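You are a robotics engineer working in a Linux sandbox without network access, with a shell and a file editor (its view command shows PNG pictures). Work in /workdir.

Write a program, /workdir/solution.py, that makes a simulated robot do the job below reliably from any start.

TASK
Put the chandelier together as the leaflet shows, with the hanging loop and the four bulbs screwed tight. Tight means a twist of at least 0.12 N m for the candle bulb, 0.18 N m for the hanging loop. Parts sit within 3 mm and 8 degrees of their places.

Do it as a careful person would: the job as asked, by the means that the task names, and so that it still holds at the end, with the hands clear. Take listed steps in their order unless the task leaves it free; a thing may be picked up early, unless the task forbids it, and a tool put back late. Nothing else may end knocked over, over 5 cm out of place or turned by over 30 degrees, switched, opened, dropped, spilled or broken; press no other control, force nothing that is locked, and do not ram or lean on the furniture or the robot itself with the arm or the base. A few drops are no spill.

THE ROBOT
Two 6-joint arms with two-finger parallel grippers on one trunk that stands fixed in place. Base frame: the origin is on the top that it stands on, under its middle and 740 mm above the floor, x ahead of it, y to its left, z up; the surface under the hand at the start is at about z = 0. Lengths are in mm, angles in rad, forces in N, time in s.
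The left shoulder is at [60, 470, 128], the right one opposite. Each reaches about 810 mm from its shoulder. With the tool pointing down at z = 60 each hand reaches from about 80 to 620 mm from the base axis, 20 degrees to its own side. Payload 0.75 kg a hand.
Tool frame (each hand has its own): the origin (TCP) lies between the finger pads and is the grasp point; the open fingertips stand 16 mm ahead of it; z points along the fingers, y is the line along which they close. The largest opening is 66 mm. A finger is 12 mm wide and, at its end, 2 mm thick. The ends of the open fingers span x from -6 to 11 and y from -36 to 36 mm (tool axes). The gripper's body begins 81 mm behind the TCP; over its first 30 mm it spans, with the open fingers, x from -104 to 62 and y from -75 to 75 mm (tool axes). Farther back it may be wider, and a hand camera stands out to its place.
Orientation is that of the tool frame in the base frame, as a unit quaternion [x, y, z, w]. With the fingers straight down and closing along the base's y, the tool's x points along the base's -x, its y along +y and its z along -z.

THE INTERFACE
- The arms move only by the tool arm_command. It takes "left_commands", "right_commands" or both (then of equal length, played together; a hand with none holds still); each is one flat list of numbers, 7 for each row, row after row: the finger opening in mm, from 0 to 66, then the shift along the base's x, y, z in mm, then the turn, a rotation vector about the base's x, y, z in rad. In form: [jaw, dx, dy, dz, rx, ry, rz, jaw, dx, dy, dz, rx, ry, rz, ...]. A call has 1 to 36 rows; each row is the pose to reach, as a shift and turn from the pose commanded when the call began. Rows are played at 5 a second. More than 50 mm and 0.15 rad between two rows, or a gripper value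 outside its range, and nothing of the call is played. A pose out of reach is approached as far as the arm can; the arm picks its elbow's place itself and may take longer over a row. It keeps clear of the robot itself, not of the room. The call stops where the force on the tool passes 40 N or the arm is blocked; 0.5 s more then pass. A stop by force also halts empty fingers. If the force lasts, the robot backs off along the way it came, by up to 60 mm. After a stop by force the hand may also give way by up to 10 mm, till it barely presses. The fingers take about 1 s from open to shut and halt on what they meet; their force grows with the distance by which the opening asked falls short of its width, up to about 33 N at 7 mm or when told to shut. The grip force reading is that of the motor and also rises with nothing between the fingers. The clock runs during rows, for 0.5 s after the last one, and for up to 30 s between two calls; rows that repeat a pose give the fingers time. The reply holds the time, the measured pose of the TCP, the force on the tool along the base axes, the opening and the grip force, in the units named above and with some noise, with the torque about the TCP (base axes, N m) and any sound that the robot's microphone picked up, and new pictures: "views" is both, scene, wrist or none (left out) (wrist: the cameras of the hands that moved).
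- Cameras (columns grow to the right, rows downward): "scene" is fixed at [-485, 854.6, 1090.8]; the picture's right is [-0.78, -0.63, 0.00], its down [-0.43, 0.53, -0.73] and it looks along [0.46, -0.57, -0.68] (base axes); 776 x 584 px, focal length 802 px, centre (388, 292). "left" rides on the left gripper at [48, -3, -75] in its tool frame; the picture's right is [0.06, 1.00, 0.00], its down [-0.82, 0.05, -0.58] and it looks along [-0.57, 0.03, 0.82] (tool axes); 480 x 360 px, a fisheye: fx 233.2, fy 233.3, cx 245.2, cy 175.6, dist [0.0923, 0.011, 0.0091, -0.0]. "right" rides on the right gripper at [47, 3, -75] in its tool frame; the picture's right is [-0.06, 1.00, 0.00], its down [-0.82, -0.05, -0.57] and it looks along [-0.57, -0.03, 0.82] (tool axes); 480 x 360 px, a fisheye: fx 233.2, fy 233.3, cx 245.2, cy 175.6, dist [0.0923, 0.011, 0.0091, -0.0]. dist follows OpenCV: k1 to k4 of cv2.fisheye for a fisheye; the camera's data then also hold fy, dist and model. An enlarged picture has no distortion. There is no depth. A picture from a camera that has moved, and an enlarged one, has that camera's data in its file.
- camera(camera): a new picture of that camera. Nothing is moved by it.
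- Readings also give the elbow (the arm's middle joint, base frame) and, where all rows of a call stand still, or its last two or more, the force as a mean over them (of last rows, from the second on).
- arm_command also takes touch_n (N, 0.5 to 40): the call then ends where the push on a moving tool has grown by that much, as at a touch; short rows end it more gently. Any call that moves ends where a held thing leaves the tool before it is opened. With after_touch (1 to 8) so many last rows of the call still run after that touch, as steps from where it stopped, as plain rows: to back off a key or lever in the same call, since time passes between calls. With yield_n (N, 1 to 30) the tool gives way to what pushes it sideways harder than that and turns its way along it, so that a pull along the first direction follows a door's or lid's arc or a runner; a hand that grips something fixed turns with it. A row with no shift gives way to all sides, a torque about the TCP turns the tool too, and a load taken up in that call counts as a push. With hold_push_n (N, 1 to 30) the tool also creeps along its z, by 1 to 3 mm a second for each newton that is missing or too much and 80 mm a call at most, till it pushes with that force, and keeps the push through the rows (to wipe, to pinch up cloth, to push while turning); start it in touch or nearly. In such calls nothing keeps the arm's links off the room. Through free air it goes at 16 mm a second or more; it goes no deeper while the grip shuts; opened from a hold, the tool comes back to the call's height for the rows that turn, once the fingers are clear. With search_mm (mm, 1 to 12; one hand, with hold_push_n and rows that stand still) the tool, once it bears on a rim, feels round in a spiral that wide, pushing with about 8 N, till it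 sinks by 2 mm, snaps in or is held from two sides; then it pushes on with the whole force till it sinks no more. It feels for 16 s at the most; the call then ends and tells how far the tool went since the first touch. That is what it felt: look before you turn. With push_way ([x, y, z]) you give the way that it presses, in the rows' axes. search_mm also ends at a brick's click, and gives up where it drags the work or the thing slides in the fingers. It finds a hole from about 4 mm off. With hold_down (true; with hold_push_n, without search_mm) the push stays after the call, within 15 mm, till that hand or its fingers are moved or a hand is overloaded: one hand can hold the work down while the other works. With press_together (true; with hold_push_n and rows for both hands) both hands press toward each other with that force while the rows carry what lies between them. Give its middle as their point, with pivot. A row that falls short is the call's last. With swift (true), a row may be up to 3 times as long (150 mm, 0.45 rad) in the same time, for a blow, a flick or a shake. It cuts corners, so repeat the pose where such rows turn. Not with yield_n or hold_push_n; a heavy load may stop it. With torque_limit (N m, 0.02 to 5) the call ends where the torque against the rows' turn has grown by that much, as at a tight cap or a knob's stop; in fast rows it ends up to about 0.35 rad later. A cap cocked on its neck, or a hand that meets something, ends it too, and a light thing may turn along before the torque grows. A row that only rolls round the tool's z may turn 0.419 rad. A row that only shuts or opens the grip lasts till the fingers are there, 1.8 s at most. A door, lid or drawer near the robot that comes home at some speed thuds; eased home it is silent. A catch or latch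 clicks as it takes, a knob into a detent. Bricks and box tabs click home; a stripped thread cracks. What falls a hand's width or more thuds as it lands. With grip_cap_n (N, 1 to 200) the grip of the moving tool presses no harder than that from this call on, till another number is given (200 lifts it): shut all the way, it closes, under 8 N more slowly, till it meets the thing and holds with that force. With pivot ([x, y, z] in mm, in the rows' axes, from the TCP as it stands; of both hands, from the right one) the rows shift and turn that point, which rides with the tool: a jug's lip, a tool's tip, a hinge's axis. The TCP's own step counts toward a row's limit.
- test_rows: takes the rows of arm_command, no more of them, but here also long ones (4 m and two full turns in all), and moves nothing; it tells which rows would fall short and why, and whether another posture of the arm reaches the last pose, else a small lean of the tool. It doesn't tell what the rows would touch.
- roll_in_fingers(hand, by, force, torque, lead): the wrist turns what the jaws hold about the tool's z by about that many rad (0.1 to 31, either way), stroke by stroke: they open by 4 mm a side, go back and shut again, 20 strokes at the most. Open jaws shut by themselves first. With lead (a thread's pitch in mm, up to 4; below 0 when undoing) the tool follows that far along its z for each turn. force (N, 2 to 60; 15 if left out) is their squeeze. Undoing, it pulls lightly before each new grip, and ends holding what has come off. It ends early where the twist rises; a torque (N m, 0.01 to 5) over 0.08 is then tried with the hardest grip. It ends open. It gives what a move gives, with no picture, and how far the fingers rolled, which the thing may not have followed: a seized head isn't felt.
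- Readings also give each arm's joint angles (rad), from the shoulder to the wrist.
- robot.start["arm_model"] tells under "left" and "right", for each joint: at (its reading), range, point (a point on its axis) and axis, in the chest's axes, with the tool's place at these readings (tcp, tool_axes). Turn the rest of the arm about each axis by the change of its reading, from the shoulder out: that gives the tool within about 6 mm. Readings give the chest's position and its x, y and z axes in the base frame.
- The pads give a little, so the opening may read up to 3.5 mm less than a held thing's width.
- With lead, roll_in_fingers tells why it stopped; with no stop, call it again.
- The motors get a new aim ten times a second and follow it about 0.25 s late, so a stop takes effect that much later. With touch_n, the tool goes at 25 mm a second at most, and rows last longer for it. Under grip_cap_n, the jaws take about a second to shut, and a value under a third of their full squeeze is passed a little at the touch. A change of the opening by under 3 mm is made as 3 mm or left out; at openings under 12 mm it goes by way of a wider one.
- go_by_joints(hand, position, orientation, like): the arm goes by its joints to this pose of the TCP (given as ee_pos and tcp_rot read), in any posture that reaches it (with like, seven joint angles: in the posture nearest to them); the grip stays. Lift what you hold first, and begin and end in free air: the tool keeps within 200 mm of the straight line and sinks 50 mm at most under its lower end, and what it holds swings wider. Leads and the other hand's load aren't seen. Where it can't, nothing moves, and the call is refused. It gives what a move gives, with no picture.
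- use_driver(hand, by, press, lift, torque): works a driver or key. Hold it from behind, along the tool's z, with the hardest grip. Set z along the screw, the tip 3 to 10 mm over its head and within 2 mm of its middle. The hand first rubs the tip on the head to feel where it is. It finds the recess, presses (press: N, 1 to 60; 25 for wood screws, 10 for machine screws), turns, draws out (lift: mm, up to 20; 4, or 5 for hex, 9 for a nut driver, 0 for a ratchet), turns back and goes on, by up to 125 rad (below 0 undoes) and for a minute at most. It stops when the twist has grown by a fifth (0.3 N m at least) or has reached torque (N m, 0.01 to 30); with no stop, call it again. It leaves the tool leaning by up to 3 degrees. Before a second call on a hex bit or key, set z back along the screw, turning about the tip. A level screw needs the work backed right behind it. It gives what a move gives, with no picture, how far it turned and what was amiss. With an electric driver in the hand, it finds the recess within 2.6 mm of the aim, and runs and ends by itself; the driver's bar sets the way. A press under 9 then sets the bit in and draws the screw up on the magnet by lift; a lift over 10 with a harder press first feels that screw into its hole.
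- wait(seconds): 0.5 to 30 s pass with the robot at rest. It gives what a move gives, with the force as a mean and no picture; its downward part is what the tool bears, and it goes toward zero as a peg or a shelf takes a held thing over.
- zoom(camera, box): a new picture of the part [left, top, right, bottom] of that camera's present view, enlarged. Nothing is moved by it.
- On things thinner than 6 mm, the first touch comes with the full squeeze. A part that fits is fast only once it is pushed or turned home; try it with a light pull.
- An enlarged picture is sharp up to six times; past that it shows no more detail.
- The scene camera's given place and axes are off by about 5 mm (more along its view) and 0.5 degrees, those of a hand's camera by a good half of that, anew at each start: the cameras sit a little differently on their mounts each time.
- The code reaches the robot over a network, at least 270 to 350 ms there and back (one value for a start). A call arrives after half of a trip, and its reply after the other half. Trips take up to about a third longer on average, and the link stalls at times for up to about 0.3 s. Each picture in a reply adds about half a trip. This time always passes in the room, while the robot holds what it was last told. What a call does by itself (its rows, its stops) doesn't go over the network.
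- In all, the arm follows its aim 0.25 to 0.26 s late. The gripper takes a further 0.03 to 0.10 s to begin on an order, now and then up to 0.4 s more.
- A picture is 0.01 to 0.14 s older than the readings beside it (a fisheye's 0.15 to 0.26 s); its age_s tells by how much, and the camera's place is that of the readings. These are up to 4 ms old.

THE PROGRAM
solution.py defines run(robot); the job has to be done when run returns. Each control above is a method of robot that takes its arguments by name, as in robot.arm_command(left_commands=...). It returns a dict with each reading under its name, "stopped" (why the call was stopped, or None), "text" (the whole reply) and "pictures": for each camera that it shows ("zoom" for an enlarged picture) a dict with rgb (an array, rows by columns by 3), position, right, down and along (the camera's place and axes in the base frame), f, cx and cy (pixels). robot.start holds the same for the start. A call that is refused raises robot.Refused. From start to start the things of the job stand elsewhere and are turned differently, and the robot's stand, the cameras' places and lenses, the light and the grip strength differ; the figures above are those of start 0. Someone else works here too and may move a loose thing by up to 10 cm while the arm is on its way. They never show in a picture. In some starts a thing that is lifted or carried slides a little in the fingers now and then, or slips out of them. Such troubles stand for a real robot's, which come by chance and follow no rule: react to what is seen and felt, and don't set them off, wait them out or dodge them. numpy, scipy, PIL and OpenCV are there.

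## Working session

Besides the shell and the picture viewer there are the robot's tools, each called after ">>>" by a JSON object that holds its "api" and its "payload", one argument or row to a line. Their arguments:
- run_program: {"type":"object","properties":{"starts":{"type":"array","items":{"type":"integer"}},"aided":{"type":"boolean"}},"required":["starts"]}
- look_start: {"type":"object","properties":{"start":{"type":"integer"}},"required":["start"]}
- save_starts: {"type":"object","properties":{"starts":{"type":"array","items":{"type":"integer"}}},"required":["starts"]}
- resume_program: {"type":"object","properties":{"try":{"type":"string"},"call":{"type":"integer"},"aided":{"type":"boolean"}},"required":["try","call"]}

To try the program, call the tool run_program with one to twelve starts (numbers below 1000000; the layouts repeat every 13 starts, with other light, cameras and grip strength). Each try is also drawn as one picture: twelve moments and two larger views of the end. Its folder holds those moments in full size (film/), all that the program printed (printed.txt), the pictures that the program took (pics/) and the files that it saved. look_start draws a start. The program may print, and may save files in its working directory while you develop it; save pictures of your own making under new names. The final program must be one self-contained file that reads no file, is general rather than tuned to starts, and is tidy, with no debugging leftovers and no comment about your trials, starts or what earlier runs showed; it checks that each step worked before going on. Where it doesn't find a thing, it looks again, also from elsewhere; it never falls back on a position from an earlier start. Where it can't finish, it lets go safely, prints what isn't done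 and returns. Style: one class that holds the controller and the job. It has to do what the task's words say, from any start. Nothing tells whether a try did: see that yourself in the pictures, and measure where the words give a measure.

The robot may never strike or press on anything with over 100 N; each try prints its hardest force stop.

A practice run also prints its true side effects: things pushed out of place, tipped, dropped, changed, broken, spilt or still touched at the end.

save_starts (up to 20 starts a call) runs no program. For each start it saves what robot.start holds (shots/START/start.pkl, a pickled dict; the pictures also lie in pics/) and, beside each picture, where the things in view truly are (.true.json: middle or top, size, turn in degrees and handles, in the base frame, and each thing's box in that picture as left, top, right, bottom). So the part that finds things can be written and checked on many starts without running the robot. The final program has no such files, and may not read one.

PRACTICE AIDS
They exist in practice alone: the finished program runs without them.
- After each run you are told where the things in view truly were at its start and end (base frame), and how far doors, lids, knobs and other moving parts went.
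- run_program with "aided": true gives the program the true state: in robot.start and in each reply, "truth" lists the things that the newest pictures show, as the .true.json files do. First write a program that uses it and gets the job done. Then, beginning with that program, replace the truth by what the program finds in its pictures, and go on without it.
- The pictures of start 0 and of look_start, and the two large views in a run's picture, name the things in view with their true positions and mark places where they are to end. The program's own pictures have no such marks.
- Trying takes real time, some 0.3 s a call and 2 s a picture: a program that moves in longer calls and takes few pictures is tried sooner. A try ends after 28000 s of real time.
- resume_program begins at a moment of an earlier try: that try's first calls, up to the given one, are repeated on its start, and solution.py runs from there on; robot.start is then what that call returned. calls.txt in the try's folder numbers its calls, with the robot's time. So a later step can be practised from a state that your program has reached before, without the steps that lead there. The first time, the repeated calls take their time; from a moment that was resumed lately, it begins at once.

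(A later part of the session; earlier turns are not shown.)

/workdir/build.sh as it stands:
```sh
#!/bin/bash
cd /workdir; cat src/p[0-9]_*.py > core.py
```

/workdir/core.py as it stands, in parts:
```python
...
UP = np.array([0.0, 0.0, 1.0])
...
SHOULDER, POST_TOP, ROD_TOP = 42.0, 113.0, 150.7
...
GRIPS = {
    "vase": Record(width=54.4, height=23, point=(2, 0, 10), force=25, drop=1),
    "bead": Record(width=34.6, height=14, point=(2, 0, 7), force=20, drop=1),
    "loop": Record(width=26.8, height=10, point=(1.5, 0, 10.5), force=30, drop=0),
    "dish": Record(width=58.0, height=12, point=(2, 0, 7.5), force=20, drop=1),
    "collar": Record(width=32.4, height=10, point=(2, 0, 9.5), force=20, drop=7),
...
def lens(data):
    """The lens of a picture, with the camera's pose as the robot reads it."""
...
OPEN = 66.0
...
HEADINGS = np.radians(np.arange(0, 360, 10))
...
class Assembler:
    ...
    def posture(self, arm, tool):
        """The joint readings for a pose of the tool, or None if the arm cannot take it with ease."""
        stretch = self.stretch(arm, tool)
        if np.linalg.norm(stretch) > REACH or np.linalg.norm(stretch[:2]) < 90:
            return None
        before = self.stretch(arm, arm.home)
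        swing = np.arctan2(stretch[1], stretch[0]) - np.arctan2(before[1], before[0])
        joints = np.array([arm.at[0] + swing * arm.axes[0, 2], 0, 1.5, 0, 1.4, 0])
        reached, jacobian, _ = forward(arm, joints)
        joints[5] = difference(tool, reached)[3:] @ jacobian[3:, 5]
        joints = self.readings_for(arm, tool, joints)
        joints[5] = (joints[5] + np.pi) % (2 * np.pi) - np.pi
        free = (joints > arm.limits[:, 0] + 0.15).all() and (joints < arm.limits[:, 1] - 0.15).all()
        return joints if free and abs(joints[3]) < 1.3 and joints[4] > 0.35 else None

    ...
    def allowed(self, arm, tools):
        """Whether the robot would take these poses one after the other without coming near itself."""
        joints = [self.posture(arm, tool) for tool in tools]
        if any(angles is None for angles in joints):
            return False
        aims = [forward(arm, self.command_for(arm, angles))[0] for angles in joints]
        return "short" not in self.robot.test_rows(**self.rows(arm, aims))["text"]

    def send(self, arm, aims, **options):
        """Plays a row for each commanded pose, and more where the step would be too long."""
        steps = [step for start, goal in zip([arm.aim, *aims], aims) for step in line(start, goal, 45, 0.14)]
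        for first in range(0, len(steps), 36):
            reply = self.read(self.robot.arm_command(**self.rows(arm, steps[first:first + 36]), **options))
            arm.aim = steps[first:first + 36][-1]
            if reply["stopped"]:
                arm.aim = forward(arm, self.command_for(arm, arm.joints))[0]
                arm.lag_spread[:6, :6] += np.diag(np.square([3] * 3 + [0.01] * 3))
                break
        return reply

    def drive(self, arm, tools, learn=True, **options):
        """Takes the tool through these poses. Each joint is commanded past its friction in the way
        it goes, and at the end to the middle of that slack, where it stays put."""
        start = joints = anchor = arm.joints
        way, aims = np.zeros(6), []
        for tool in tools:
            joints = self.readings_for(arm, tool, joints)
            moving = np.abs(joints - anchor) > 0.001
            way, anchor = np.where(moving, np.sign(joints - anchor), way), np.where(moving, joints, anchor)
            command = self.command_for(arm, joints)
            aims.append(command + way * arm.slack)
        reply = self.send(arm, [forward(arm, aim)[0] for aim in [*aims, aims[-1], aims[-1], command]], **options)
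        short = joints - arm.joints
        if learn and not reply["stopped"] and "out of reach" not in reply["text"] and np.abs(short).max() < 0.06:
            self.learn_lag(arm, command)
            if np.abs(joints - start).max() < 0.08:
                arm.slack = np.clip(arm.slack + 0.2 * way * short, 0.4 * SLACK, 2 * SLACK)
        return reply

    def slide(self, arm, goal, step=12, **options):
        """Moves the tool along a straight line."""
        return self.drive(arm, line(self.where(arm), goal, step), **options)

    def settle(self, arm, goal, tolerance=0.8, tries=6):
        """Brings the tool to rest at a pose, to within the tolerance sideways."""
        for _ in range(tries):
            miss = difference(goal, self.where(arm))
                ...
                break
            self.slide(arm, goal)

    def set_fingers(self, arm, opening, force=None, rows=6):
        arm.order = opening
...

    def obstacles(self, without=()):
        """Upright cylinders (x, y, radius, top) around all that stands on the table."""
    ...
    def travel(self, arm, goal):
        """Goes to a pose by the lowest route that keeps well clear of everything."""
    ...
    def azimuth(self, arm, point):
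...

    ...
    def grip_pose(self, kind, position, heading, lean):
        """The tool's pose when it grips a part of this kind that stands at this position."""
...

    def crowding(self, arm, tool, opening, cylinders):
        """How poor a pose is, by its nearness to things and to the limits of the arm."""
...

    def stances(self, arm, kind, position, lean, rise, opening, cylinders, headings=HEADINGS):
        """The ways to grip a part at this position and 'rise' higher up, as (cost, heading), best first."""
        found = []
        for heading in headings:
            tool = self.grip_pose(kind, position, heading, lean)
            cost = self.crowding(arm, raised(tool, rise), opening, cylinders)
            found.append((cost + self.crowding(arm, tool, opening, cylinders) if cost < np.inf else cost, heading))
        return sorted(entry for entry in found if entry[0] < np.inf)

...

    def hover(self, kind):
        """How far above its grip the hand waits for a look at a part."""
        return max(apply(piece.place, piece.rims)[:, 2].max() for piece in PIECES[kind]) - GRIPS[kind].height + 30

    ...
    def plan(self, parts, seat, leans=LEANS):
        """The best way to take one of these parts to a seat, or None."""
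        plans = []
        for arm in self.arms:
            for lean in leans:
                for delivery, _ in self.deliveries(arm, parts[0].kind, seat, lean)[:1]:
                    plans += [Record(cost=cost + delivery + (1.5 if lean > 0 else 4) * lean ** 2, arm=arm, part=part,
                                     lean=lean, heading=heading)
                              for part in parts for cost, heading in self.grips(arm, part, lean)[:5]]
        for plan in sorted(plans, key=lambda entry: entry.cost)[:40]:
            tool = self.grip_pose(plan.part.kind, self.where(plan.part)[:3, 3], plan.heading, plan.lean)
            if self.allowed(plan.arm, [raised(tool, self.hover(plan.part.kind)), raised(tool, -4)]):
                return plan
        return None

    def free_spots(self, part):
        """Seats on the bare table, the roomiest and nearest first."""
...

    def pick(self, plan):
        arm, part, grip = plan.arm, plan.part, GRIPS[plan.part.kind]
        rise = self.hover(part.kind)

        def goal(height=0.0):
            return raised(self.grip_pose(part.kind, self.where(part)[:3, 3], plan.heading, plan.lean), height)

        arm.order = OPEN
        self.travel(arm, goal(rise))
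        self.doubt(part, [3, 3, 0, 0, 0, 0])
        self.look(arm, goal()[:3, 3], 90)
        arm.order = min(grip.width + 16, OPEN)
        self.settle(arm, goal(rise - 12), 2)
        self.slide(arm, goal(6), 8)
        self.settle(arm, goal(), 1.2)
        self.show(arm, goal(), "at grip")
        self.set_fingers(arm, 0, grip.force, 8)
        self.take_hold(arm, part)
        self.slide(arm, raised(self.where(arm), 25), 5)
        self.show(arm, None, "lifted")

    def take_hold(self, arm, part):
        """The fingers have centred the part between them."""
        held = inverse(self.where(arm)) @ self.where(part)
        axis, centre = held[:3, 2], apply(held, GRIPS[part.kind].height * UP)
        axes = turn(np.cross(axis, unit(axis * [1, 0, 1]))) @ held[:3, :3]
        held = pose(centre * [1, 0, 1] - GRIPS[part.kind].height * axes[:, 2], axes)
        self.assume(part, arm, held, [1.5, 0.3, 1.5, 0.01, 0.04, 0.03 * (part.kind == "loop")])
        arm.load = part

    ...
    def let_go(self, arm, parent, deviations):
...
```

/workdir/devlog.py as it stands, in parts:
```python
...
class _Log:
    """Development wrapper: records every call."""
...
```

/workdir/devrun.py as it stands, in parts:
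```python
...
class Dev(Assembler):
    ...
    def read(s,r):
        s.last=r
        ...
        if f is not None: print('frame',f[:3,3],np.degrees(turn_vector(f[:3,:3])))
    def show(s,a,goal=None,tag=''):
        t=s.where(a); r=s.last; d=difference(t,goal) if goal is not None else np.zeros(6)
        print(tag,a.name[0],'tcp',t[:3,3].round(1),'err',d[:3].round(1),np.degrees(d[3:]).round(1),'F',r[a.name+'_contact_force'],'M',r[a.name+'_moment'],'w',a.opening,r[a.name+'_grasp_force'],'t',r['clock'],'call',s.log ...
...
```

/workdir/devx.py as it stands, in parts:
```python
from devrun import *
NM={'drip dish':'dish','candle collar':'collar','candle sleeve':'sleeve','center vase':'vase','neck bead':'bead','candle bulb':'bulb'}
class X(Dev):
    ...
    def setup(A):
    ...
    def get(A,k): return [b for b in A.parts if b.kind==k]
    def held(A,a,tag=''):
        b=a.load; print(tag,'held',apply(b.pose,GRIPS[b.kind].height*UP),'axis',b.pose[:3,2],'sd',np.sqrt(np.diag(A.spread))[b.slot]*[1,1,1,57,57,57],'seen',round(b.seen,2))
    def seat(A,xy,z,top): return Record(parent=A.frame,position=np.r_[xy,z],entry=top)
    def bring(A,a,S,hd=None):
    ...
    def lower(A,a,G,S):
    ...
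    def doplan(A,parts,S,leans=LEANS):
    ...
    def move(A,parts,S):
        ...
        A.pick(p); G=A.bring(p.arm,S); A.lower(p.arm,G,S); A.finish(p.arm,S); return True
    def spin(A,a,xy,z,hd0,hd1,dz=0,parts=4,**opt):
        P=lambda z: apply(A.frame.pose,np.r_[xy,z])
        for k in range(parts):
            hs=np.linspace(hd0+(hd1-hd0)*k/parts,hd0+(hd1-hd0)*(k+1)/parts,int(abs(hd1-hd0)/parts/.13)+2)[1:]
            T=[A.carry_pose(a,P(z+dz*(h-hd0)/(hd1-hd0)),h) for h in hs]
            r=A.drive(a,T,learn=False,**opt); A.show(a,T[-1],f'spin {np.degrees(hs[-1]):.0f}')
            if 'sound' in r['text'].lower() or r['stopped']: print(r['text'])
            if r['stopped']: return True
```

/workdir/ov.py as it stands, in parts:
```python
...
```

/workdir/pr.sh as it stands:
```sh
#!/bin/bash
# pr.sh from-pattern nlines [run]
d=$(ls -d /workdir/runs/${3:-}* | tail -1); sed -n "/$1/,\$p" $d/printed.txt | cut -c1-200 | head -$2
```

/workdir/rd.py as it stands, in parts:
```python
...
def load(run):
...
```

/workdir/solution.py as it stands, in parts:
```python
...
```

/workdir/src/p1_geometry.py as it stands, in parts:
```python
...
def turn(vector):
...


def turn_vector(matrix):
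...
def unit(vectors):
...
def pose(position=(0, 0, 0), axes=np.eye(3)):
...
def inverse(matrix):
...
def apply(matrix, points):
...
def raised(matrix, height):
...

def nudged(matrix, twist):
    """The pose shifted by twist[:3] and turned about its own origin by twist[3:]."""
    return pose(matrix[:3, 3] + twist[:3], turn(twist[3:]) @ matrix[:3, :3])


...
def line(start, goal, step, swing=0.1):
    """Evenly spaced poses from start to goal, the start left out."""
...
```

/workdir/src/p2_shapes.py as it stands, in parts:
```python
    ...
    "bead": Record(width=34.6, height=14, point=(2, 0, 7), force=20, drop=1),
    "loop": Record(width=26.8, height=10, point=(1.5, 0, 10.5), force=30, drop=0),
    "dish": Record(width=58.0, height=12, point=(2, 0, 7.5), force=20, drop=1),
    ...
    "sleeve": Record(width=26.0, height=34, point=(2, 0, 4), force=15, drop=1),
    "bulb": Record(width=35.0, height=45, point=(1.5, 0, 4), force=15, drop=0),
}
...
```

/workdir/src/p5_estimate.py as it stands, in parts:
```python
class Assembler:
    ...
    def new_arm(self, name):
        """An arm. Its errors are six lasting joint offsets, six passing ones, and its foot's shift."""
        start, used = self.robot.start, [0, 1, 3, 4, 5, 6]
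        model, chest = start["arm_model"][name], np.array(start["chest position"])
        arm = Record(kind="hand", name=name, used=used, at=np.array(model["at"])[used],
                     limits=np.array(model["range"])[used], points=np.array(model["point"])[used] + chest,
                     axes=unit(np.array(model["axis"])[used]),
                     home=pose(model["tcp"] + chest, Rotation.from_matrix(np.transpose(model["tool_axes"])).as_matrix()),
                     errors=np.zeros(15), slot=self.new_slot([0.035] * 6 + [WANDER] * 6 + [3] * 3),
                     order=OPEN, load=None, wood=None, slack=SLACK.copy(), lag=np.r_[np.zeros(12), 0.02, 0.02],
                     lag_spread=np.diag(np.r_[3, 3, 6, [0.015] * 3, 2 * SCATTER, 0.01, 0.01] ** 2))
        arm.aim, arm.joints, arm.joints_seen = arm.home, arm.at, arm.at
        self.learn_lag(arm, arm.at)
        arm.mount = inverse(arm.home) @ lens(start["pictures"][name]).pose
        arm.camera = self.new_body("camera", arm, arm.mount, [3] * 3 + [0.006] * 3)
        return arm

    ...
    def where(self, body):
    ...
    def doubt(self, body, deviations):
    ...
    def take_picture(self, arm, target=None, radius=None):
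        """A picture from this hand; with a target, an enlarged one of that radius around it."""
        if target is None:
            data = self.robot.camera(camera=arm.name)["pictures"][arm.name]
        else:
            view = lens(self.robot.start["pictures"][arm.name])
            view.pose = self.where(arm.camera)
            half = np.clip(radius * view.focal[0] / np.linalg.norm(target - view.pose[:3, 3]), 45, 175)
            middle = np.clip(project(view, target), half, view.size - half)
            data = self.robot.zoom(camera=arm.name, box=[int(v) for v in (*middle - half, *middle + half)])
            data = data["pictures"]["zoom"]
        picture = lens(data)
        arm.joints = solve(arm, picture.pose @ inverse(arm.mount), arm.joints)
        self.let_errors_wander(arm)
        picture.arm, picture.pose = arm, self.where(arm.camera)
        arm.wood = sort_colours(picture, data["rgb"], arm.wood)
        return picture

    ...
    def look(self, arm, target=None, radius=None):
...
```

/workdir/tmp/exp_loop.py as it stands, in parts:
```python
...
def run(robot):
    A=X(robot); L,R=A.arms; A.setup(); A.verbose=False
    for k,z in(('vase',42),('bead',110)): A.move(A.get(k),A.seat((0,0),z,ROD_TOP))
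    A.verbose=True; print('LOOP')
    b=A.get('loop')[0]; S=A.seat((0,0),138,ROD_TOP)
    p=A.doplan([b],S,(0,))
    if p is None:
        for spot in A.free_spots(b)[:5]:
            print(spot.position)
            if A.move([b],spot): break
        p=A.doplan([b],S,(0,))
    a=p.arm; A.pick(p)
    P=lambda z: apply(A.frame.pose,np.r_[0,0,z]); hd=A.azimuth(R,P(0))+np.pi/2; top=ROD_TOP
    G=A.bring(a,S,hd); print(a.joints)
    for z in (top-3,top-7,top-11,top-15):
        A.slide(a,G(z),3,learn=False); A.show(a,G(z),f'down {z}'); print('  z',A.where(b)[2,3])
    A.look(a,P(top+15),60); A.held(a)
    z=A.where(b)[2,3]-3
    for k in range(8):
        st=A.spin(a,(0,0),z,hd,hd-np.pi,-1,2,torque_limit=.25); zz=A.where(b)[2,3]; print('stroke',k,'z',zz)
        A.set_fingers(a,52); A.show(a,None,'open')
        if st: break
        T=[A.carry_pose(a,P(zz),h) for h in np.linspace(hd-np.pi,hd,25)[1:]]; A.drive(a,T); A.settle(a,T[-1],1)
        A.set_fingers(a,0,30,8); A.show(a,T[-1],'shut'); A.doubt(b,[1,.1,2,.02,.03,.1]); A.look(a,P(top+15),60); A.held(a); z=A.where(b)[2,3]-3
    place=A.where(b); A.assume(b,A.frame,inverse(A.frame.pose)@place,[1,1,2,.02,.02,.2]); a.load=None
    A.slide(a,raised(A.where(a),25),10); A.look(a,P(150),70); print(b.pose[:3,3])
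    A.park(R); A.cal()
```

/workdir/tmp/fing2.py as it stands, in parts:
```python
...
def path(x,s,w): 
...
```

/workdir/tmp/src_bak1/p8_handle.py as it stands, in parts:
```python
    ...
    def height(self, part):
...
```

>>> {"api": "run_program", "payload": {
  "starts": [9],
  "aided": true
}}

```text
start 9: the program ran to its end; ended at 159 s after 407 calls; force stops 0; side effects: none; picture: runs/018_start9/film.png
truly, at the start (base frame, mm): drip dish middle [10.0, 116.0, 9.0], turned -95.0 degrees; candle collar middle [250.0, 192.0, 8.0], turned -120.0 degrees; candle sleeve middle [133.0, -180.0, 25.0], turned -72.0 degrees; drip dish middle [45.0, 327.0, 9.0], turned -71.0 degrees; candle collar middle [232.0, 300.0, 8.0], turned -80.0 degrees; candle sleeve middle [155.0, -129.0, 25.0], turned -120.0 degrees; drip dish middle [123.0, 192.0, 9.0], turned -105.0 degrees; candle collar middle [337.0, 317.0, 8.0], turned -98.0 degrees; candle sleeve middle [116.0, -274.0, 25.0], turned -107.0 degrees; drip dish middle [152.0, 304.0, 9.0], turned -83.0 degrees; candle collar middle [184.0, 447.0, 8.0], turned -100.0 degrees; candle sleeve middle [217.0, -344.0, 25.0], turned -106.0 degrees; center vase middle [64.0, -161.0, 34.0], turned -111.0 degrees; neck bead middle [42.0, -281.0, 14.0], turned -113.0 degrees; candle bulb middle [270.0, -166.0, 50.0], turned -90.0 degrees; candle bulb middle [270.0, -232.0, 50.0], turned -90.0 degrees
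truly, at the end (base frame, mm): drip dish middle [10.0, 116.0, 9.0], turned -95.0 degrees; candle collar middle [250.0, 192.0, 8.0], turned -120.0 degrees; candle sleeve middle [133.0, -180.0, 25.0], turned -72.0 degrees; drip dish middle [45.0, 327.0, 9.0], turned -71.0 degrees; candle collar middle [232.0, 300.0, 8.0], turned -80.0 degrees; candle sleeve middle [155.0, -129.0, 25.0], turned -120.0 degrees; drip dish middle [123.0, 192.0, 9.0], turned -105.0 degrees; candle collar middle [337.0, 317.0, 8.0], turned -98.0 degrees; candle sleeve middle [116.0, -274.0, 25.0], turned -107.0 degrees; drip dish middle [152.0, 304.0, 9.0], turned -83.0 degrees; candle collar middle [184.0, 447.0, 8.0], turned -100.0 degrees; candle sleeve middle [217.0, -344.0, 25.0], turned -106.0 degrees; center vase middle [64.0, -161.0, 34.0], turned -111.0 degrees; neck bead middle [42.0, -281.0, 14.0], turned -113.0 degrees; candle bulb middle [270.0, -166.0, 50.0], turned -90.0 degrees; candle bulb middle [270.0, -232.0, 50.0], turned -90.0 degrees
44 0 0 [148, 128, 120, 116, 116, 68, 0, 0, 0]
44 0 -0.2 [120, 120, 116, 116, 116, 68, 0, 0, 0]
44 0 -0.35 [112, 116, 120, 120, 116, 68, 0, 0, 0]
44 0 -0.5 [112, 116, 120, 120, 112, 68, 0, 0, 0]
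44 0 -0.65 [108, 120, 124, 124, 112, 68, 0, 0, 0]
44 0 0.2 [176, 144, 128, 120, 112, 64, 0, 0, 0]
44 15 0 [144, 140, 128, 124, 116, 76, 0, 0, 0]
44 15 -0.2 [128, 128, 120, 120, 120, 80, 0, 0, 0]
44 15 -0.35 [120, 120, 120, 120, 120, 80, 0, 0, 0]
44 15 -0.5 [116, 120, 124, 124, 124, 80, 0, 0, 0]
44 15 -0.65 [112, 120, 124, 124, 124, 80, 0, 0, 0]
44 15 0.2 [176, 148, 136, 124, 116, 68, 0, 0, 0]
44 30 0 [152, 152, 140, 132, 124, 88, 0, 0, 0]
44 30 -0.2 [144, 144, 136, 132, 128, 88, 0, 0, 0]
44 30 -0.35 [136, 132, 128, 128, 128, 84, 0, 0, 0]
44 30 -0.5 [128, 128, 128, 128, 128, 84, 0, 0, 0]
44 30 -0.65 [124, 128, 132, 132, 128, 84, 0, 0, 0]
44 30 0.2 [172, 160, 148, 136, 124, 80, 68, 0, 0]
44 -30 0 [156, 156, 144, 136, 132, 80, 64, 0, 0]
44 -30 -0.2 [148, 148, 140, 136, 132, 80, 0, 0, 0]
44 -30 -0.35 [140, 136, 136, 136, 132, 84, 0, 0, 0]
44 -30 -0.5 [132, 136, 136, 136, 132, 84, 0, 0, 0]
44 -30 -0.65 [132, 136, 136, 136, 132, 84, 0, 0, 0]
44 -30 0.2 [168, 168, 152, 140, 128, 92, 80, 0, 0]
44 60 0 [164, 160, 152, 144, 132, 96, 64, 0, 0]
44 60 -0.2 [156, 156, 148, 140, 132, 96, 64, 0, 0]
44 60 -0.35 [152, 152, 148, 140, 132, 96, 64, 0, 0]
44 60 -0.5 [152, 148, 144, 140, 132, 100, 68, 0, 0]
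44 60 -0.65 [148, 144, 144, 140, 132, 100, 76, 60, 0]
44 60 0.2 [172, 172, 156, 144, 132, 96, 72, 0, 0]
44 90 0 [168, 164, 156, 148, 140, 96, 64, 0, 0]
44 90 -0.2 [176, 164, 156, 148, 140, 96, 84, 0, 0]
44 90 -0.35 [176, 160, 156, 148, 136, 100, 92, 64, 0]
44 90 -0.5 [172, 156, 156, 148, 136, 104, 96, 72, 0]
44 90 -0.65 [172, 168, 156, 152, 140, 108, 100, 84, 60]
44 90 0.2 [164, 164, 160, 152, 136, 100, 72, 0, 0]
44 160 0 [156, 144, 136, 128, 120, 68, 0, 0, 0]
44 160 0.2 [136, 132, 128, 124, 124, 72, 0, 0, 0]
44 160 0.4 [124, 124, 124, 124, 124, 72, 0, 0, 0]
66 0 0 [148, 128, 120, 116, 116, 68, 0, 0, 0]
66 0 -0.2 [120, 120, 116, 116, 116, 68, 0, 0, 0]
66 0 -0.35 [112, 116, 120, 120, 116, 68, 0, 0, 0]
66 0 -0.5 [112, 116, 120, 120, 112, 68, 0, 0, 0]
66 0 -0.65 [108, 120, 124, 124, 112, 68, 0, 0, 0]
66 0 0.2 [176, 144, 128, 120, 112, 64, 0, 0, 0]
```

```bash
cd /workdir && cat > sub.py <<'E'
def sub(f,a,b):
    f=f if '/' in f or f.endswith('.py') else __import__('glob').glob(f'/workdir/src/{f}_*')[0]
    s=open(f).read(); assert s.count(a)==1,(f,s.count(a),a); open(f,'w').write(s.replace(a,b))
def between(f,a,b,new):
    f=f if '/' in f or f.endswith('.py') else __import__('glob').glob(f'/workdir/src/{f}_*')[0]
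    s=open(f).read(); i=s.index(a); j=s.index(b,i+1) if b else len(s); open(f,'w').write(s[:i]+new+s[j:])
E
python - <<'E'
from sub import *
sub('p6','''            if reply["stopped"]:
                arm.aim =''','''            if "out of reach" in reply["text"]:
                reply["stopped"] = "out of reach"
            if reply["stopped"]:
                arm.aim =''')
sub('p6','not reply["stopped"] and "out of reach" not in reply["text"] and','not reply["stopped"] and')
between('p8','    def stances(','    def hover(','''    def stances(self, arm, kind, position, lean, rise, opening, cylinders, headings=HEADINGS, slant=False):
        """The ways to grip a part at this position and 'rise' higher up, as (cost, heading), best first."""
        found = []
        for heading in headings:
            tool = self.grip_pose(kind, position, heading, lean)
            cost = self.crowding(arm, drawn_back(tool, rise) if slant else raised(tool, rise), opening, cylinders)
            found.append((cost + self.crowding(arm, tool, opening, cylinders) if cost < np.inf else cost, heading))
        return sorted(entry for entry in found if entry[0] < np.inf)

    def grips(self, arm, part, lean):
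        """The ways to pick a part up. The fingers have to pass on either side of the loop's ring."""
        place, headings, grip = self.where(part), HEADINGS, GRIPS[part.kind]
        if part.kind == "loop":
            headings = np.arctan2(place[1, 0], place[0, 0]) + np.linspace(-0.6, 0.6, 9) + np.c_[[0, np.pi]]
        return self.stances(arm, part.kind, place[:3, 3], lean, self.hover(part.kind), min(grip.width + 16, OPEN),
                            self.obstacles([part]), np.ravel(headings), lean < 0)

    def approach(self, plan, height):
        """The tool's pose at this height above its grip on the part. A hand that leans backward,
        to keep off the arm's own foot, comes in along its fingers."""
        tool = self.grip_pose(plan.part.kind, self.where(plan.part)[:3, 3], plan.heading, plan.lean)
        return drawn_back(tool, height) if plan.lean < 0 else raised(tool, height)

''')
between('p8','            tool = self.grip_pose(plan.part.kind, self.where(plan.part)[:3, 3], plan.heading, plan.lean)\n            if self','        return None','''            inward = pose(-3 * unit((self.where(plan.part)[:3, 3] - plan.arm.points[1]) * [1, 1, 0]))
            heights = np.linspace(self.hover(plan.part.kind), -3, 8)
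            if self.allowed(plan.arm, [inward @ self.approach(plan, height) for height in heights]):
                return plan
''')
between('p8','    def pick(','    def take_hold','''    def pick(self, plan):
        arm, part, grip = plan.arm, plan.part, GRIPS[plan.part.kind]
        rise = self.hover(part.kind)
        arm.order = OPEN
        self.travel(arm, self.approach(plan, rise))
        self.doubt(part, [3, 3, 0, 0, 0, 0])
        self.look(arm, self.where(part)[:3, 3] + grip.height * UP, 90)
        arm.order = min(grip.width + 16, OPEN)
        self.settle(arm, self.approach(plan, rise - 12), 2)
        self.slide(arm, self.approach(plan, 6), 8)
        self.settle(arm, self.approach(plan, 0), 1.2)
        self.show(arm, self.approach(plan, 0), "at grip")
        self.set_fingers(arm, 0, grip.force, 8)
        self.take_hold(arm, part)
        tool = raised(self.where(arm), 4)
        self.drive(arm, [tool, *line(tool, drawn_back(tool, rise - 12) if plan.lean < 0 else raised(tool, 20), 6)])
        self.show(arm, None, "lifted")

''')
sub('p1','def nudged(','''def drawn_back(tool, height):
    """The tool drawn back along its fingers till it has risen by this height."""
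    return tool @ pose(height / tool[2, 2] * UP)


def nudged(''')
E
./build.sh; cp tmp/exp_loop.py solution.py; sed -i 's/A.verbose=False$/A.verbose=False; A.quiet=True/; s/A.verbose=True; print(.LOOP.)/A.verbose=True; A.quiet=False; print("LOOP")/' solution.py
python - <<'E'
from sub import *
sub('devrun.py',"    def show(s,a,goal=None,tag=''):\n","    quiet=False\n    def show(s,a,goal=None,tag=''):\n        if s.quiet: return\n")
sub('devx.py',"        b=a.load; print(tag,'held'","        if A.quiet: return\n        b=a.load; print(tag,'held'")
E
```

```text
(no output)
```

>>> {"api": "run_program", "payload": {
  "starts": [9],
  "aided": true
}}

```text
start 9: the program crashed; ended at 451 s after 166 calls; force stops 1, the hardest at 40 N; side effects: chand loop is still touched; picture: runs/019_start9/film.png
truly, at the start (base frame, mm): drip dish middle [10.0, 116.0, 9.0], turned -95.0 degrees; candle collar middle [250.0, 192.0, 8.0], turned -120.0 degrees; candle sleeve middle [133.0, -180.0, 25.0], turned -72.0 degrees; drip dish middle [45.0, 327.0, 9.0], turned -71.0 degrees; candle collar middle [232.0, 300.0, 8.0], turned -80.0 degrees; candle sleeve middle [155.0, -129.0, 25.0], turned -120.0 degrees; drip dish middle [123.0, 192.0, 9.0], turned -105.0 degrees; candle collar middle [337.0, 317.0, 8.0], turned -98.0 degrees; candle sleeve middle [116.0, -274.0, 25.0], turned -107.0 degrees; drip dish middle [152.0, 304.0, 9.0], turned -83.0 degrees; candle collar middle [184.0, 447.0, 8.0], turned -100.0 degrees; candle sleeve middle [217.0, -344.0, 25.0], turned -106.0 degrees; center vase middle [64.0, -161.0, 34.0], turned -111.0 degrees; neck bead middle [42.0, -281.0, 14.0], turned -113.0 degrees; candle bulb middle [270.0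, -166.0, 50.0], turned -90.0 degrees; candle bulb middle [270.0, -232.0, 50.0], turned -90.0 degrees
truly, at the end (base frame, mm): drip dish middle [10.0, 116.0, 9.0], turned -95.0 degrees; candle collar middle [250.0, 192.0, 8.0], turned -120.0 degrees; candle sleeve middle [133.0, -180.0, 25.0], turned -72.0 degrees; drip dish middle [45.0, 327.0, 9.0], turned -71.0 degrees; candle collar middle [232.0, 300.0, 8.0], turned -80.0 degrees; candle sleeve middle [155.0, -129.0, 25.0], turned -120.0 degrees; drip dish middle [123.0, 192.0, 9.0], turned -105.0 degrees; candle collar middle [337.0, 317.0, 8.0], turned -98.0 degrees; candle sleeve middle [116.0, -274.0, 25.0], turned -107.0 degrees; drip dish middle [152.0, 304.0, 9.0], turned -83.0 degrees; candle collar middle [184.0, 447.0, 8.0], turned -100.0 degrees; candle sleeve middle [217.0, -344.0, 25.0], turned -106.0 degrees; center vase middle [188.0, 15.0, 78.0], turned -67.0 degrees; neck bead middle [188.0, 16.0, 126.0], turned -22.0 degrees; candle bulb middle [270.0, -166.0, 50.0], turned -90.0 degrees; candle bulb middle [270.0, -232.0, 50.0], turned -90.0 degrees
87446174
open r tcp [191.7  27.3 162. ] err [0. 0. 0.] [0. 0. 0.] F [-0.2, 0.1, 0.3] M [-0.11, 0.04, 0.08] w 51.9 0.0 t 408.1 call 151
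shut r tcp [181.2  30.1 162.6] err [-0.6  0.3 -0. ] [0.  0.  0.1] F [-3.0, -7.1, -0.5] M [0.34, -0.01, -0.01] w 25.0 33.2 t 422.6 call 156
  pic 29 call 157 r frame:0.27 vase:0.40 bead:1.00 loop:0.69 dish:0.76 dish:0.54 dish:0.57 collar:0.57 sleeve:0.66 fing []
 held [ 5.31 -0.1  12.13] axis [-0.03  0.01 -1.  ] sd [0.2  0.12 0.2  0.24 0.36 0.7 ] seen 0.69
spin 76 r tcp [188.8  33.8 162.1] err [1.6 0.3 2.7] [ 0.4 -0.2 -0.1] F [0.9, 3.3, 3.9] M [-0.17, -0.06, -0.01] w 25.0 33.2 t 427.8 call 158
spin -14 r tcp [192.3  26.2 161.7] err [ 1.6 -1.3  2.9] [-0.1 -0.3 -0.1] F [0.0, -3.5, 0.3] M [0.11, 0.04, 0.06] w 25.0 32.6 t 433.2 call 159
stroke 7 z 139.38655930395433
open r tcp [191.9  27.9 161.4] err [0. 0. 0.] [0. 0. 0.] F [2.9, 5.3, 1.9] M [-0.07, 0.07, 0.08] w 51.9 0.1 t 435.7 call 160
shut r tcp [180.8  29.9 164.1] err [-0.4 -0.1  1.9] [ 0.3 -0.2  0.1] F [-1.5, -5.6, 0.3] M [0.12, 0.04, -0.03] w 25.4 32.6 t 445.1 call 162
  pic 30 call 163 r frame:0.25 vase:0.41 bead:0.95 loop:0.62 dish:0.73 dish:0.58 dish:0.65 collar:0.59 sleeve:0.68 fing []
 held [ 6.44 -0.08 13.14] axis [-0.01  0.01 -1.  ] sd [0.19 0.12 0.23 0.23 0.35 0.71] seen 0.62
  pic 31 call 165 r frame:0.08 vase:0.36 bead:0.56 loop:0.67 dish:0.66 dish:0.57 dish:0.41 collar:0.50 sleeve:0.61 fing [0.68, 0.79]
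[ -0.48  -0.84 143.48]
  STOPPED stopped in row 7 (right hand): the force on the tool passed its limit at 40 N (the readings are from after the stop); the commanded pose is now the measured one
Traceback (most recent call last):
  File "solution.py", line 29, in run
    A.park(R); A.cal()
    ~~~~~~^^^
  File "/workdir/devx.py", line 5, in park
    side=np.sign(a.points[1,1]); A.travel(a,pose((280,side*450,240),hand_axes(0,0)))
                                 ~~~~~~~~^^^^^^^^^^^^^^^^^^^^^^^^^^^^^^^^^^^^^^^^^^^
  File "/workdir/core.py", line 866, in travel
    raise Setback(f"the {arm.name} arm was stopped on its way: {reply['stopped']}")
core.Setback: the right arm was stopped on its way: stopped in row 7 (right hand): the force on the tool passed its limit at 40 N (the readings are from after the stop); the commanded pose is now the measured one
```

```bash
cd /workdir && ./pr.sh LOOP 52
```

```text
LOOP
plan loop None 1.7 s
[  40. -240.    0.]
plan loop ('right', array([  98., -350.]), -0.35, 73, np.float64(1.12)) 0.5 s
  pic 15 call 68 r loop:0.64 sleeve:0.86 sleeve:1.00 fing [1.0, 1.0]
at grip r tcp [ 100.  -345.9   18.7] err [-0.2 -0.3 -0.6] [-0.3 -0.   0. ] F [0.7, -1.3, -1.3] M [0.05, 0.01, 0.01] w 42.9 0.1 t 187.4 call 72
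lifted r tcp [ 107.  -323.7   87.5] err [0. 0. 0.] [0. 0. 0.] F [-0.8, -1.8, -2.8] M [0.05, -0.09, -0.03] w 25.0 33.4 t 194.3 call 74
place 0.02 119.99999999999999
hover r tcp [  35.9 -235.8   46.7] err [-1.4 -0.4 -1.2] [0.1 0.2 0.7] F [-0.8, -1.6, -0.9] M [0.03, 0.09, 0.03] w 25.0 32.2 t 199.2 call 75
  pic 16 call 76 r loop:0.89 sleeve:0.76 sleeve:0.94 fing []
 held [ 1.64 -0.06 10.49] axis [ 0.34 -0.   -0.94] sd [0.21 0.16 0.32 0.32 0.32 0.59] seen 0.89
above r tcp [  36.9 -236.1   39.3] err [-0.5 -0.5  1. ] [0.  0.2 0.3] F [0.5, -1.1, -0.8] M [0.07, 0.05, 0.08] w 25.0 33.1 t 201.5 call 77
  pic 17 call 78 r loop:0.85 sleeve:0.88 fing []
 held [ 1.59 -0.06 10.64] axis [ 0.34 -0.01 -0.94] sd [0.15 0.13 0.25 0.25 0.23 0.45] seen 0.85
above r tcp [  36.8 -235.6   38.8] err [-0.6  0.1  0.3] [-0.1  0.2  0.2] F [0.5, -1.1, -0.8] M [0.07, 0.05, 0.08] w 25.0 33.1 t 201.5 call 78
down 3 r tcp [  37.4 -235.6   22.4] err [ 0.   0.  -0.1] [-0.  -0.2 -0.4] F [-0.6, 1.3, -1.0] M [-0.04, 0.0, 0.04] w 25.0 32.8 t 205.0 call 79
down 8 r tcp [  37.  -236.    26.9] err [-0.3 -0.3 -0.6] [-0.2 -0.1 -0.4] F [-1.0, 1.1, -2.2] M [0.11, 0.0, -0.04] w 25.0 33.1 t 206.9 call 80
down 0 r tcp [  37.3 -236.    19.2] err [-0.1 -0.4 -0.3] [-0.3 -0.2 -0.2] F [0.0, -2.5, -1.2] M [0.08, 0.08, -0.04] w 25.0 33.0 t 208.8 call 81
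  pic 18 call 84 r loop:0.62 sleeve:0.75 sleeve:0.98 fing [1.0, 1.0]
placed [ 0.16  0.04 -3.07] [-0.  0.  1.] 0.62 frame [185.44  29.71   0.13] [0.1  0.15 0.13]
plan loop ('right', array([  40., -240.]), 0, 121, np.float64(1.46)) 0.5 s
  pic 19 call 87 r loop:0.74 sleeve:0.76 sleeve:0.87 fing [1.0, 1.0]
at grip r tcp [  39.2 -237.7   19.1] err [0.1 0.3 1. ] [0.2 0.1 0.1] F [-1.0, 0.1, 0.2] M [0.12, 0.08, -0.06] w 42.9 0.1 t 226.3 call 90
lifted r tcp [  39.8 -238.7   43. ] err [0. 0. 0.] [0. 0. 0.] F [0.3, -0.5, -0.9] M [0.04, -0.07, -0.01] w 25.0 32.9 t 231.6 call 92
hover r tcp [185.4  31.2 178.5] err [ 1.   1.4 -7.8] [-0.6  0.3 -0.1] F [4.9, 17.5, 2.9] M [-0.02, 0.11, 0.01] w 25.0 33.1 t 239.7 call 93
  pic 20 call 94 r frame:0.76 vase:0.14 bead:0.93 loop:0.68 dish:0.78 dish:0.64 dish:0.68 collar:0.64 sleeve:0.65 fing []
 held [ 2.12 -0.04  9.42] axis [-0.02 -0.   -1.  ] sd [0.23 0.16 0.21 0.28 0.42 0.66] seen 0.68
above r tcp [184.3  29.6 173.9] err [ 0.4  0.  -0.5] [ 0.  -0.2  0. ] F [3.3, 10.9, 2.5] M [-0.14, -0.02, 0.01] w 25.0 33.0 t 242.3 call 95
  pic 21 call 96 r frame:0.79 vase:0.05 bead:0.93 loop:0.63 dish:0.67 dish:0.54 collar:0.94 fing []
 held [ 2.15 -0.06  9.4 ] axis [-0.02 -0.   -1.  ] sd [0.16 0.13 0.17 0.22 0.29 0.48] seen 0.63
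above r tcp [183.9  30.2 173.6] err [-0.   0.5 -0.8] [-0.  -0.4  0.1] F [3.3, 10.9, 2.5] M [-0.14, -0.02, 0.01] w 25.0 33.0 t 242.3 call 96
[ 1.29  0.6   0.87  0.07  1.71 -1.62]
down 147.7 r tcp [182.7  30.7 169.8] err [-1.2  1.   2.4] [0.3 0.  0. ] F [3.3, 9.6, 3.2] M [-0.1, 0.05, 0.02] w 25.0 33.5 t 245.2 call 97
  z 150.3502612461787
down 143.7 r tcp [182.6  30.7 170.1] err [-1.3  1.   6.7] [ 0.6 -0.1  0.3] F [1.5, 6.4, 5.9] M [-0.16, -0.01, 0.05] w 25.0 33.4 t 247.3 call 98
  z 150.63447609407575
down 139.7 r tcp [182.6  30.5 170. ] err [-1.3  0.8 10.6] [ 1.2 -0.2 -0.3] F [0.1, -2.3, 1.7] M [0.09, -0.12, -0.03] w 25.0 32.7 t 249.5 call 99
  z 150.51638240803203
down 135.7 r tcp [183.4  28.3 164. ] err [-0.5 -1.4  8.7] [ 0.6 -0.1 -0.1] F [-0.7, -5.1, -0.9] M [0.11, 0.04, 0.05] w 25.0 33.3 t 252.0 call 100
  z 144.59889411812972
  pic 22 call 101 r frame:0.77 vase:0.16 bead:0.99 loop:0.65 dish:0.70 dish:0.54 dish:0.59 collar:0.56 sleeve:0.68 fing []
 held [ 2.2  -0.07  9.29] axis [-0.02 -0.   -1.  ] sd [0.14 0.11 0.16 0.19 0.24 0.42] seen 0.65
spin 76 r tcp [186.9  30.7 163.9] err [ 0.7 -0.4  3.2] [ 0.3 -0.3 -0.2] F [3.2, 7.5, 2.0] M [-0.2, 0.2, 0.04] w 25.0 32.9 t 256.8 call 102
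spin -14 r tcp [188.9  27.2 163.6] err [ 1.1 -1.6  3.4] [-0.2 -0.2 -0.3] F [-2.0, -8.2, -6.4] M [0.31, -0.18, 0.02] w 25.0 33.0 t 261.4 call 103
stroke 0 z 144.26892144314144
open r tcp [188.1  27.8 163.7] err [0. 0. 0.] [0. 0. 0.] F [2.7, 4.0, 1.4] M [-0.12, -0.03, 0.06] w 51.9 0.1 t 263.9 call 104
shut r tcp [183.7  28.8 163.3] err [-0.1 -0.7 -0.6] [-0.2  0.   0. ] F [-1.3, -5.2, 0.0] M [0.18, 0.05, 0.01] w 25.0 32.9 t 276.4 call 108
  pic 23 call 109 r frame:0.33 vase:0.36 bead:0.97 loop:0.67 dish:0.75 dish:0.63 dish:0.52 collar:0.50 sleeve:0.63 fing []
 held [ 2.24 -0.06  8.42] axis [-0.02  0.   -1.  ] sd [0.2  0.12 0.19 0.23 0.36 0.7 ] seen 0.67
spin 76 r tcp [186.9  30.2 163. ] err [ 0.5 -0.8  2.9] [ 0.1 -0.3 -0. ] F [-2.5, -10.7, 0.7] M [0.12, 0.11, 0.05] w 25.0 33.5 t 281.3 call 110
spin -14 r tcp [189.2  26.3 162.3] err [ 1.2 -2.2  2.7] [-0.1 -0.3 -0.2] F [-2.1, -12.6, -1.5] M [0.33, 0.03, 0.05] w 25.0 32.9 t 285.4 call 111
stroke 1 z 143.79764254142123
```

```bash
cd /workdir && ./pr.sh "stroke 1" 100 | grep -E "stroke|held|spin -14"; python ov.py last 4 0.7 15 16 18 21 22 23 30 31
```

```text
stroke 1 z 143.79764254142123
 held [ 3.61 -0.05  9.63] axis [-0.02  0.01 -1.  ] sd [0.2  0.12 0.21 0.24 0.38 0.71] seen 0.65
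spin -14 r tcp [190.5  25.8 163. ] err [ 1.3 -2.3  3.2] [ 0.2 -0.4 -0. ] F [-2.6, -6.3, 0.5] M [-0.19, -0.02, 0.04] w 25.0 33.2 t 313.1 call 121
stroke 2 z 143.27337400325248
 held [ 3.5  -0.08 10.42] axis [-0.01  0.   -1.  ] sd [0.19 0.12 0.22 0.23 0.36 0.7 ] seen 0.63
spin -14 r tcp [190.5  26.3 163.5] err [ 1.3 -1.8  3. ] [ 0.3 -0.4 -0.2] F [-1.2, -9.4, 0.0] M [0.05, -0.16, 0.1] w 25.0 32.7 t 336.4 call 128
stroke 3 z 142.98486733709572
 held [ 3.23 -0.08  9.59] axis [-0.02  0.01 -1.  ] sd [0.2  0.12 0.2  0.24 0.37 0.7 ] seen 0.7
spin -14 r tcp [191.   26.2 160.7] err [ 2.1 -1.9  2.8] [-0.1 -0.3 -0.4] F [-2.1, -12.3, 0.0] M [0.3, 0.02, 0.05] w 25.0 32.9 t 358.6 call 135
stroke 4 z 141.03910384947434
 held [ 4.17 -0.09 10.3 ] axis [-0.03  0.01 -1.  ] sd [0.21 0.13 0.2  0.24 0.37 0.7 ] seen 0.71
spin -14 r tcp [191.4  26.2 161.6] err [ 1.7 -1.7  3.4] [ 0.  -0.3  0.1] F [1.4, 2.1, 5.8] M [-0.32, 0.17, 0.09] w 25.0 32.9 t 384.7 call 144
stroke 5 z 141.18017601589202
 held [ 4.63 -0.1  11.69] axis [-0.03  0.01 -1.  ] sd [0.2  0.13 0.21 0.24 0.37 0.71] seen 0.67
spin -14 r tcp [191.6  26.5 162.1] err [ 1.4 -1.2  2.8] [-0.2 -0.3 -0.1] F [0.2, -1.4, 1.3] M [-0.07, 0.13, 0.06] w 25.0 32.8 t 405.7 call 150
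stroke 6 z 140.29326087446174
 held [ 5.31 -0.1  12.13] axis [-0.03  0.01 -1.  ] sd [0.2  0.12 0.2  0.24 0.36 0.7 ] seen 0.69
spin -14 r tcp [192.3  26.2 161.7] err [ 1.6 -1.3  2.9] [-0.1 -0.3 -0.1] F [0.0, -3.5, 0.3] M [0.11, 0.04, 0.06] w 25.0 32.6 t 433.2 call 159
stroke 7 z 139.38655930395433
 held [ 6.44 -0.08 13.14] axis [-0.01  0.01 -1.  ] sd [0.19 0.12 0.23 0.23 0.35 0.71] seen 0.62
```

View /workdir/tmp/a.png

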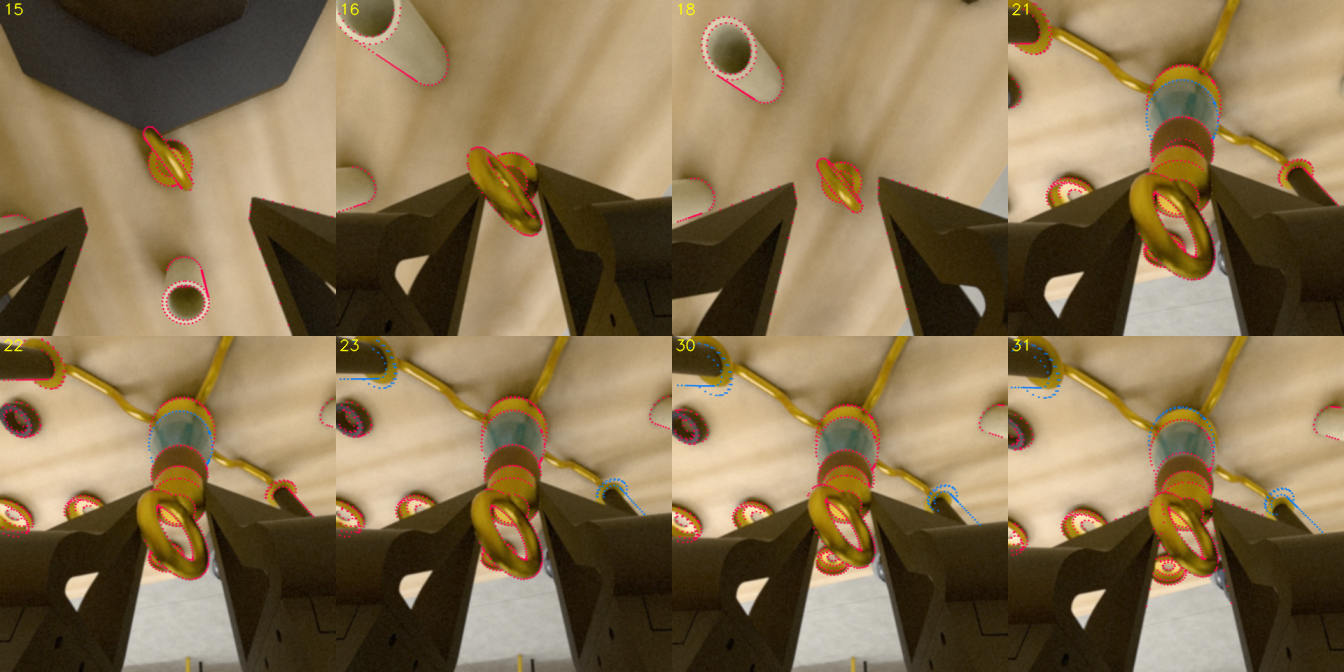

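```bash
cd /workdir && python - <<'E'
from sub import *
sub('p2','point=(1.5, 0, 10.5)','point=(0.5, 0, 10.5)')
sub('p2','point=(1.5, 0, 4)','point=(0.5, 0, 4)')
between('devx.py','    def spin(',None,'''    def roll(A,a,angle,dz=0,step=.13,**opt):
        t=A.where(a); n=int(abs(angle)/step)+1
        r=A.drive(a,[raised(t@pose(axes=turn(angle*(k+1)/n*UP)),dz*min(1,(k+1)/3)) for k in range(n)],**opt)
        for l in r['text'].split('\\n'):
            if 'sound' in l.lower() or 'heard' in l.lower(): print('   ',l)
        return r
    def fr(A): return A.frame.pose[:2,3].round(1),round(np.degrees(turn_vector(A.frame.pose[:3,:3])[2]),1)
    def save(A,name):
        pickle.dump({k:v for k,v in A.__dict__.items() if k not in('robot','log','fits','last')},open(f'/workdir/tmp/{name}.pkl','wb')); print('STATE',name,'at call',A.log.n-1)
def restore(robot,name,cls=X):
    A=cls.__new__(cls); A.__dict__.update(pickle.load(open(f'/workdir/tmp/{name}.pkl','rb'))); A.log=A.robot=_Log(robot); A.last=robot.start; os.makedirs('ov',exist_ok=True); return A
''')
sub('devx.py','from devrun import *','from devrun import *\nfrom devrun import _Log')
sub('p5','''        arm.mount = inverse(arm.home) @ lens(start["pictures"][name]).pose
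''','''        arm.lens = lens(start["pictures"][name])
        arm.mount = inverse(arm.home) @ arm.lens.pose
''')
sub('p5','''            view = lens(self.robot.start["pictures"][arm.name])
            view.pose =''','''            view = arm.lens
            view.pose =''')
E
./build.sh; cat > solution.py <<'E'
import sys; sys.path.insert(0,'/workdir')
from devx import *
def run(robot):
    A=X(robot); L,R=A.arms; A.setup(); A.verbose=False; A.quiet=True
    for k,z in(('vase',42),('bead',110)): A.move(A.get(k),A.seat((0,0),z,ROD_TOP))
    b=A.get('loop')[0]; S=A.seat((0,0),138,ROD_TOP)
    p=A.doplan([b],S,(0,))
    if p is None:
        for spot in A.free_spots(b)[:5]:
            if A.move([b],spot): break
        p=A.doplan([b],S,(0,))
    a=p.arm; A.pick(p); A.save('loopheld')
    A.verbose=True; A.quiet=False; print("LOOP")
    P=lambda z: apply(A.frame.pose,np.r_[0,0,z]); hd=A.azimuth(R,P(0))+np.pi/2; top=ROD_TOP
    G=A.bring(a,S,hd); A.verbose=False
    for z in (top-5,top-10,top-15):
        A.slide(a,G(z),3,learn=False); A.show(a,G(z),f'down {z}'); print('  z',A.where(b)[2,3])
        if A.where(b)[2,3]<top-4: break
    for k in range(14):
        if k==7: A.save('loop7')
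        q=a.joints[5]; r=A.roll(a,np.pi,-2,learn=False,torque_limit=.25); A.show(a,None,f'stroke {k} {a.joints[5]-q:.2f}')
        A.let_go(a,A.frame,[.5,.5,1.5,.01,.01,.1]); A.set_fingers(a,46,rows=2)
        if r['stopped']: break
        A.roll(a,q-a.joints[5])
        A.doubt(A.frame,[2,2,0,0,0,.05]); A.look(a,P(top),110); print('   loop',b.pose[:3,3],round(b.seen,2),'frame',A.fr(),round(A.frame.seen,2))
        g=A.grip_pose('loop',P(b.pose[2,3]),hd,0); A.settle(a,g,1)
        A.set_fingers(a,0,30,8); A.take_hold(a,b)
    A.doubt(A.frame,[2,2,0,0,0,.05]); A.look(a,P(top),110); print('   loop',b.pose[:3,3],round(b.seen,2),'frame',A.fr(),round(A.frame.seen,2))
E
```

```text
(no output)
```

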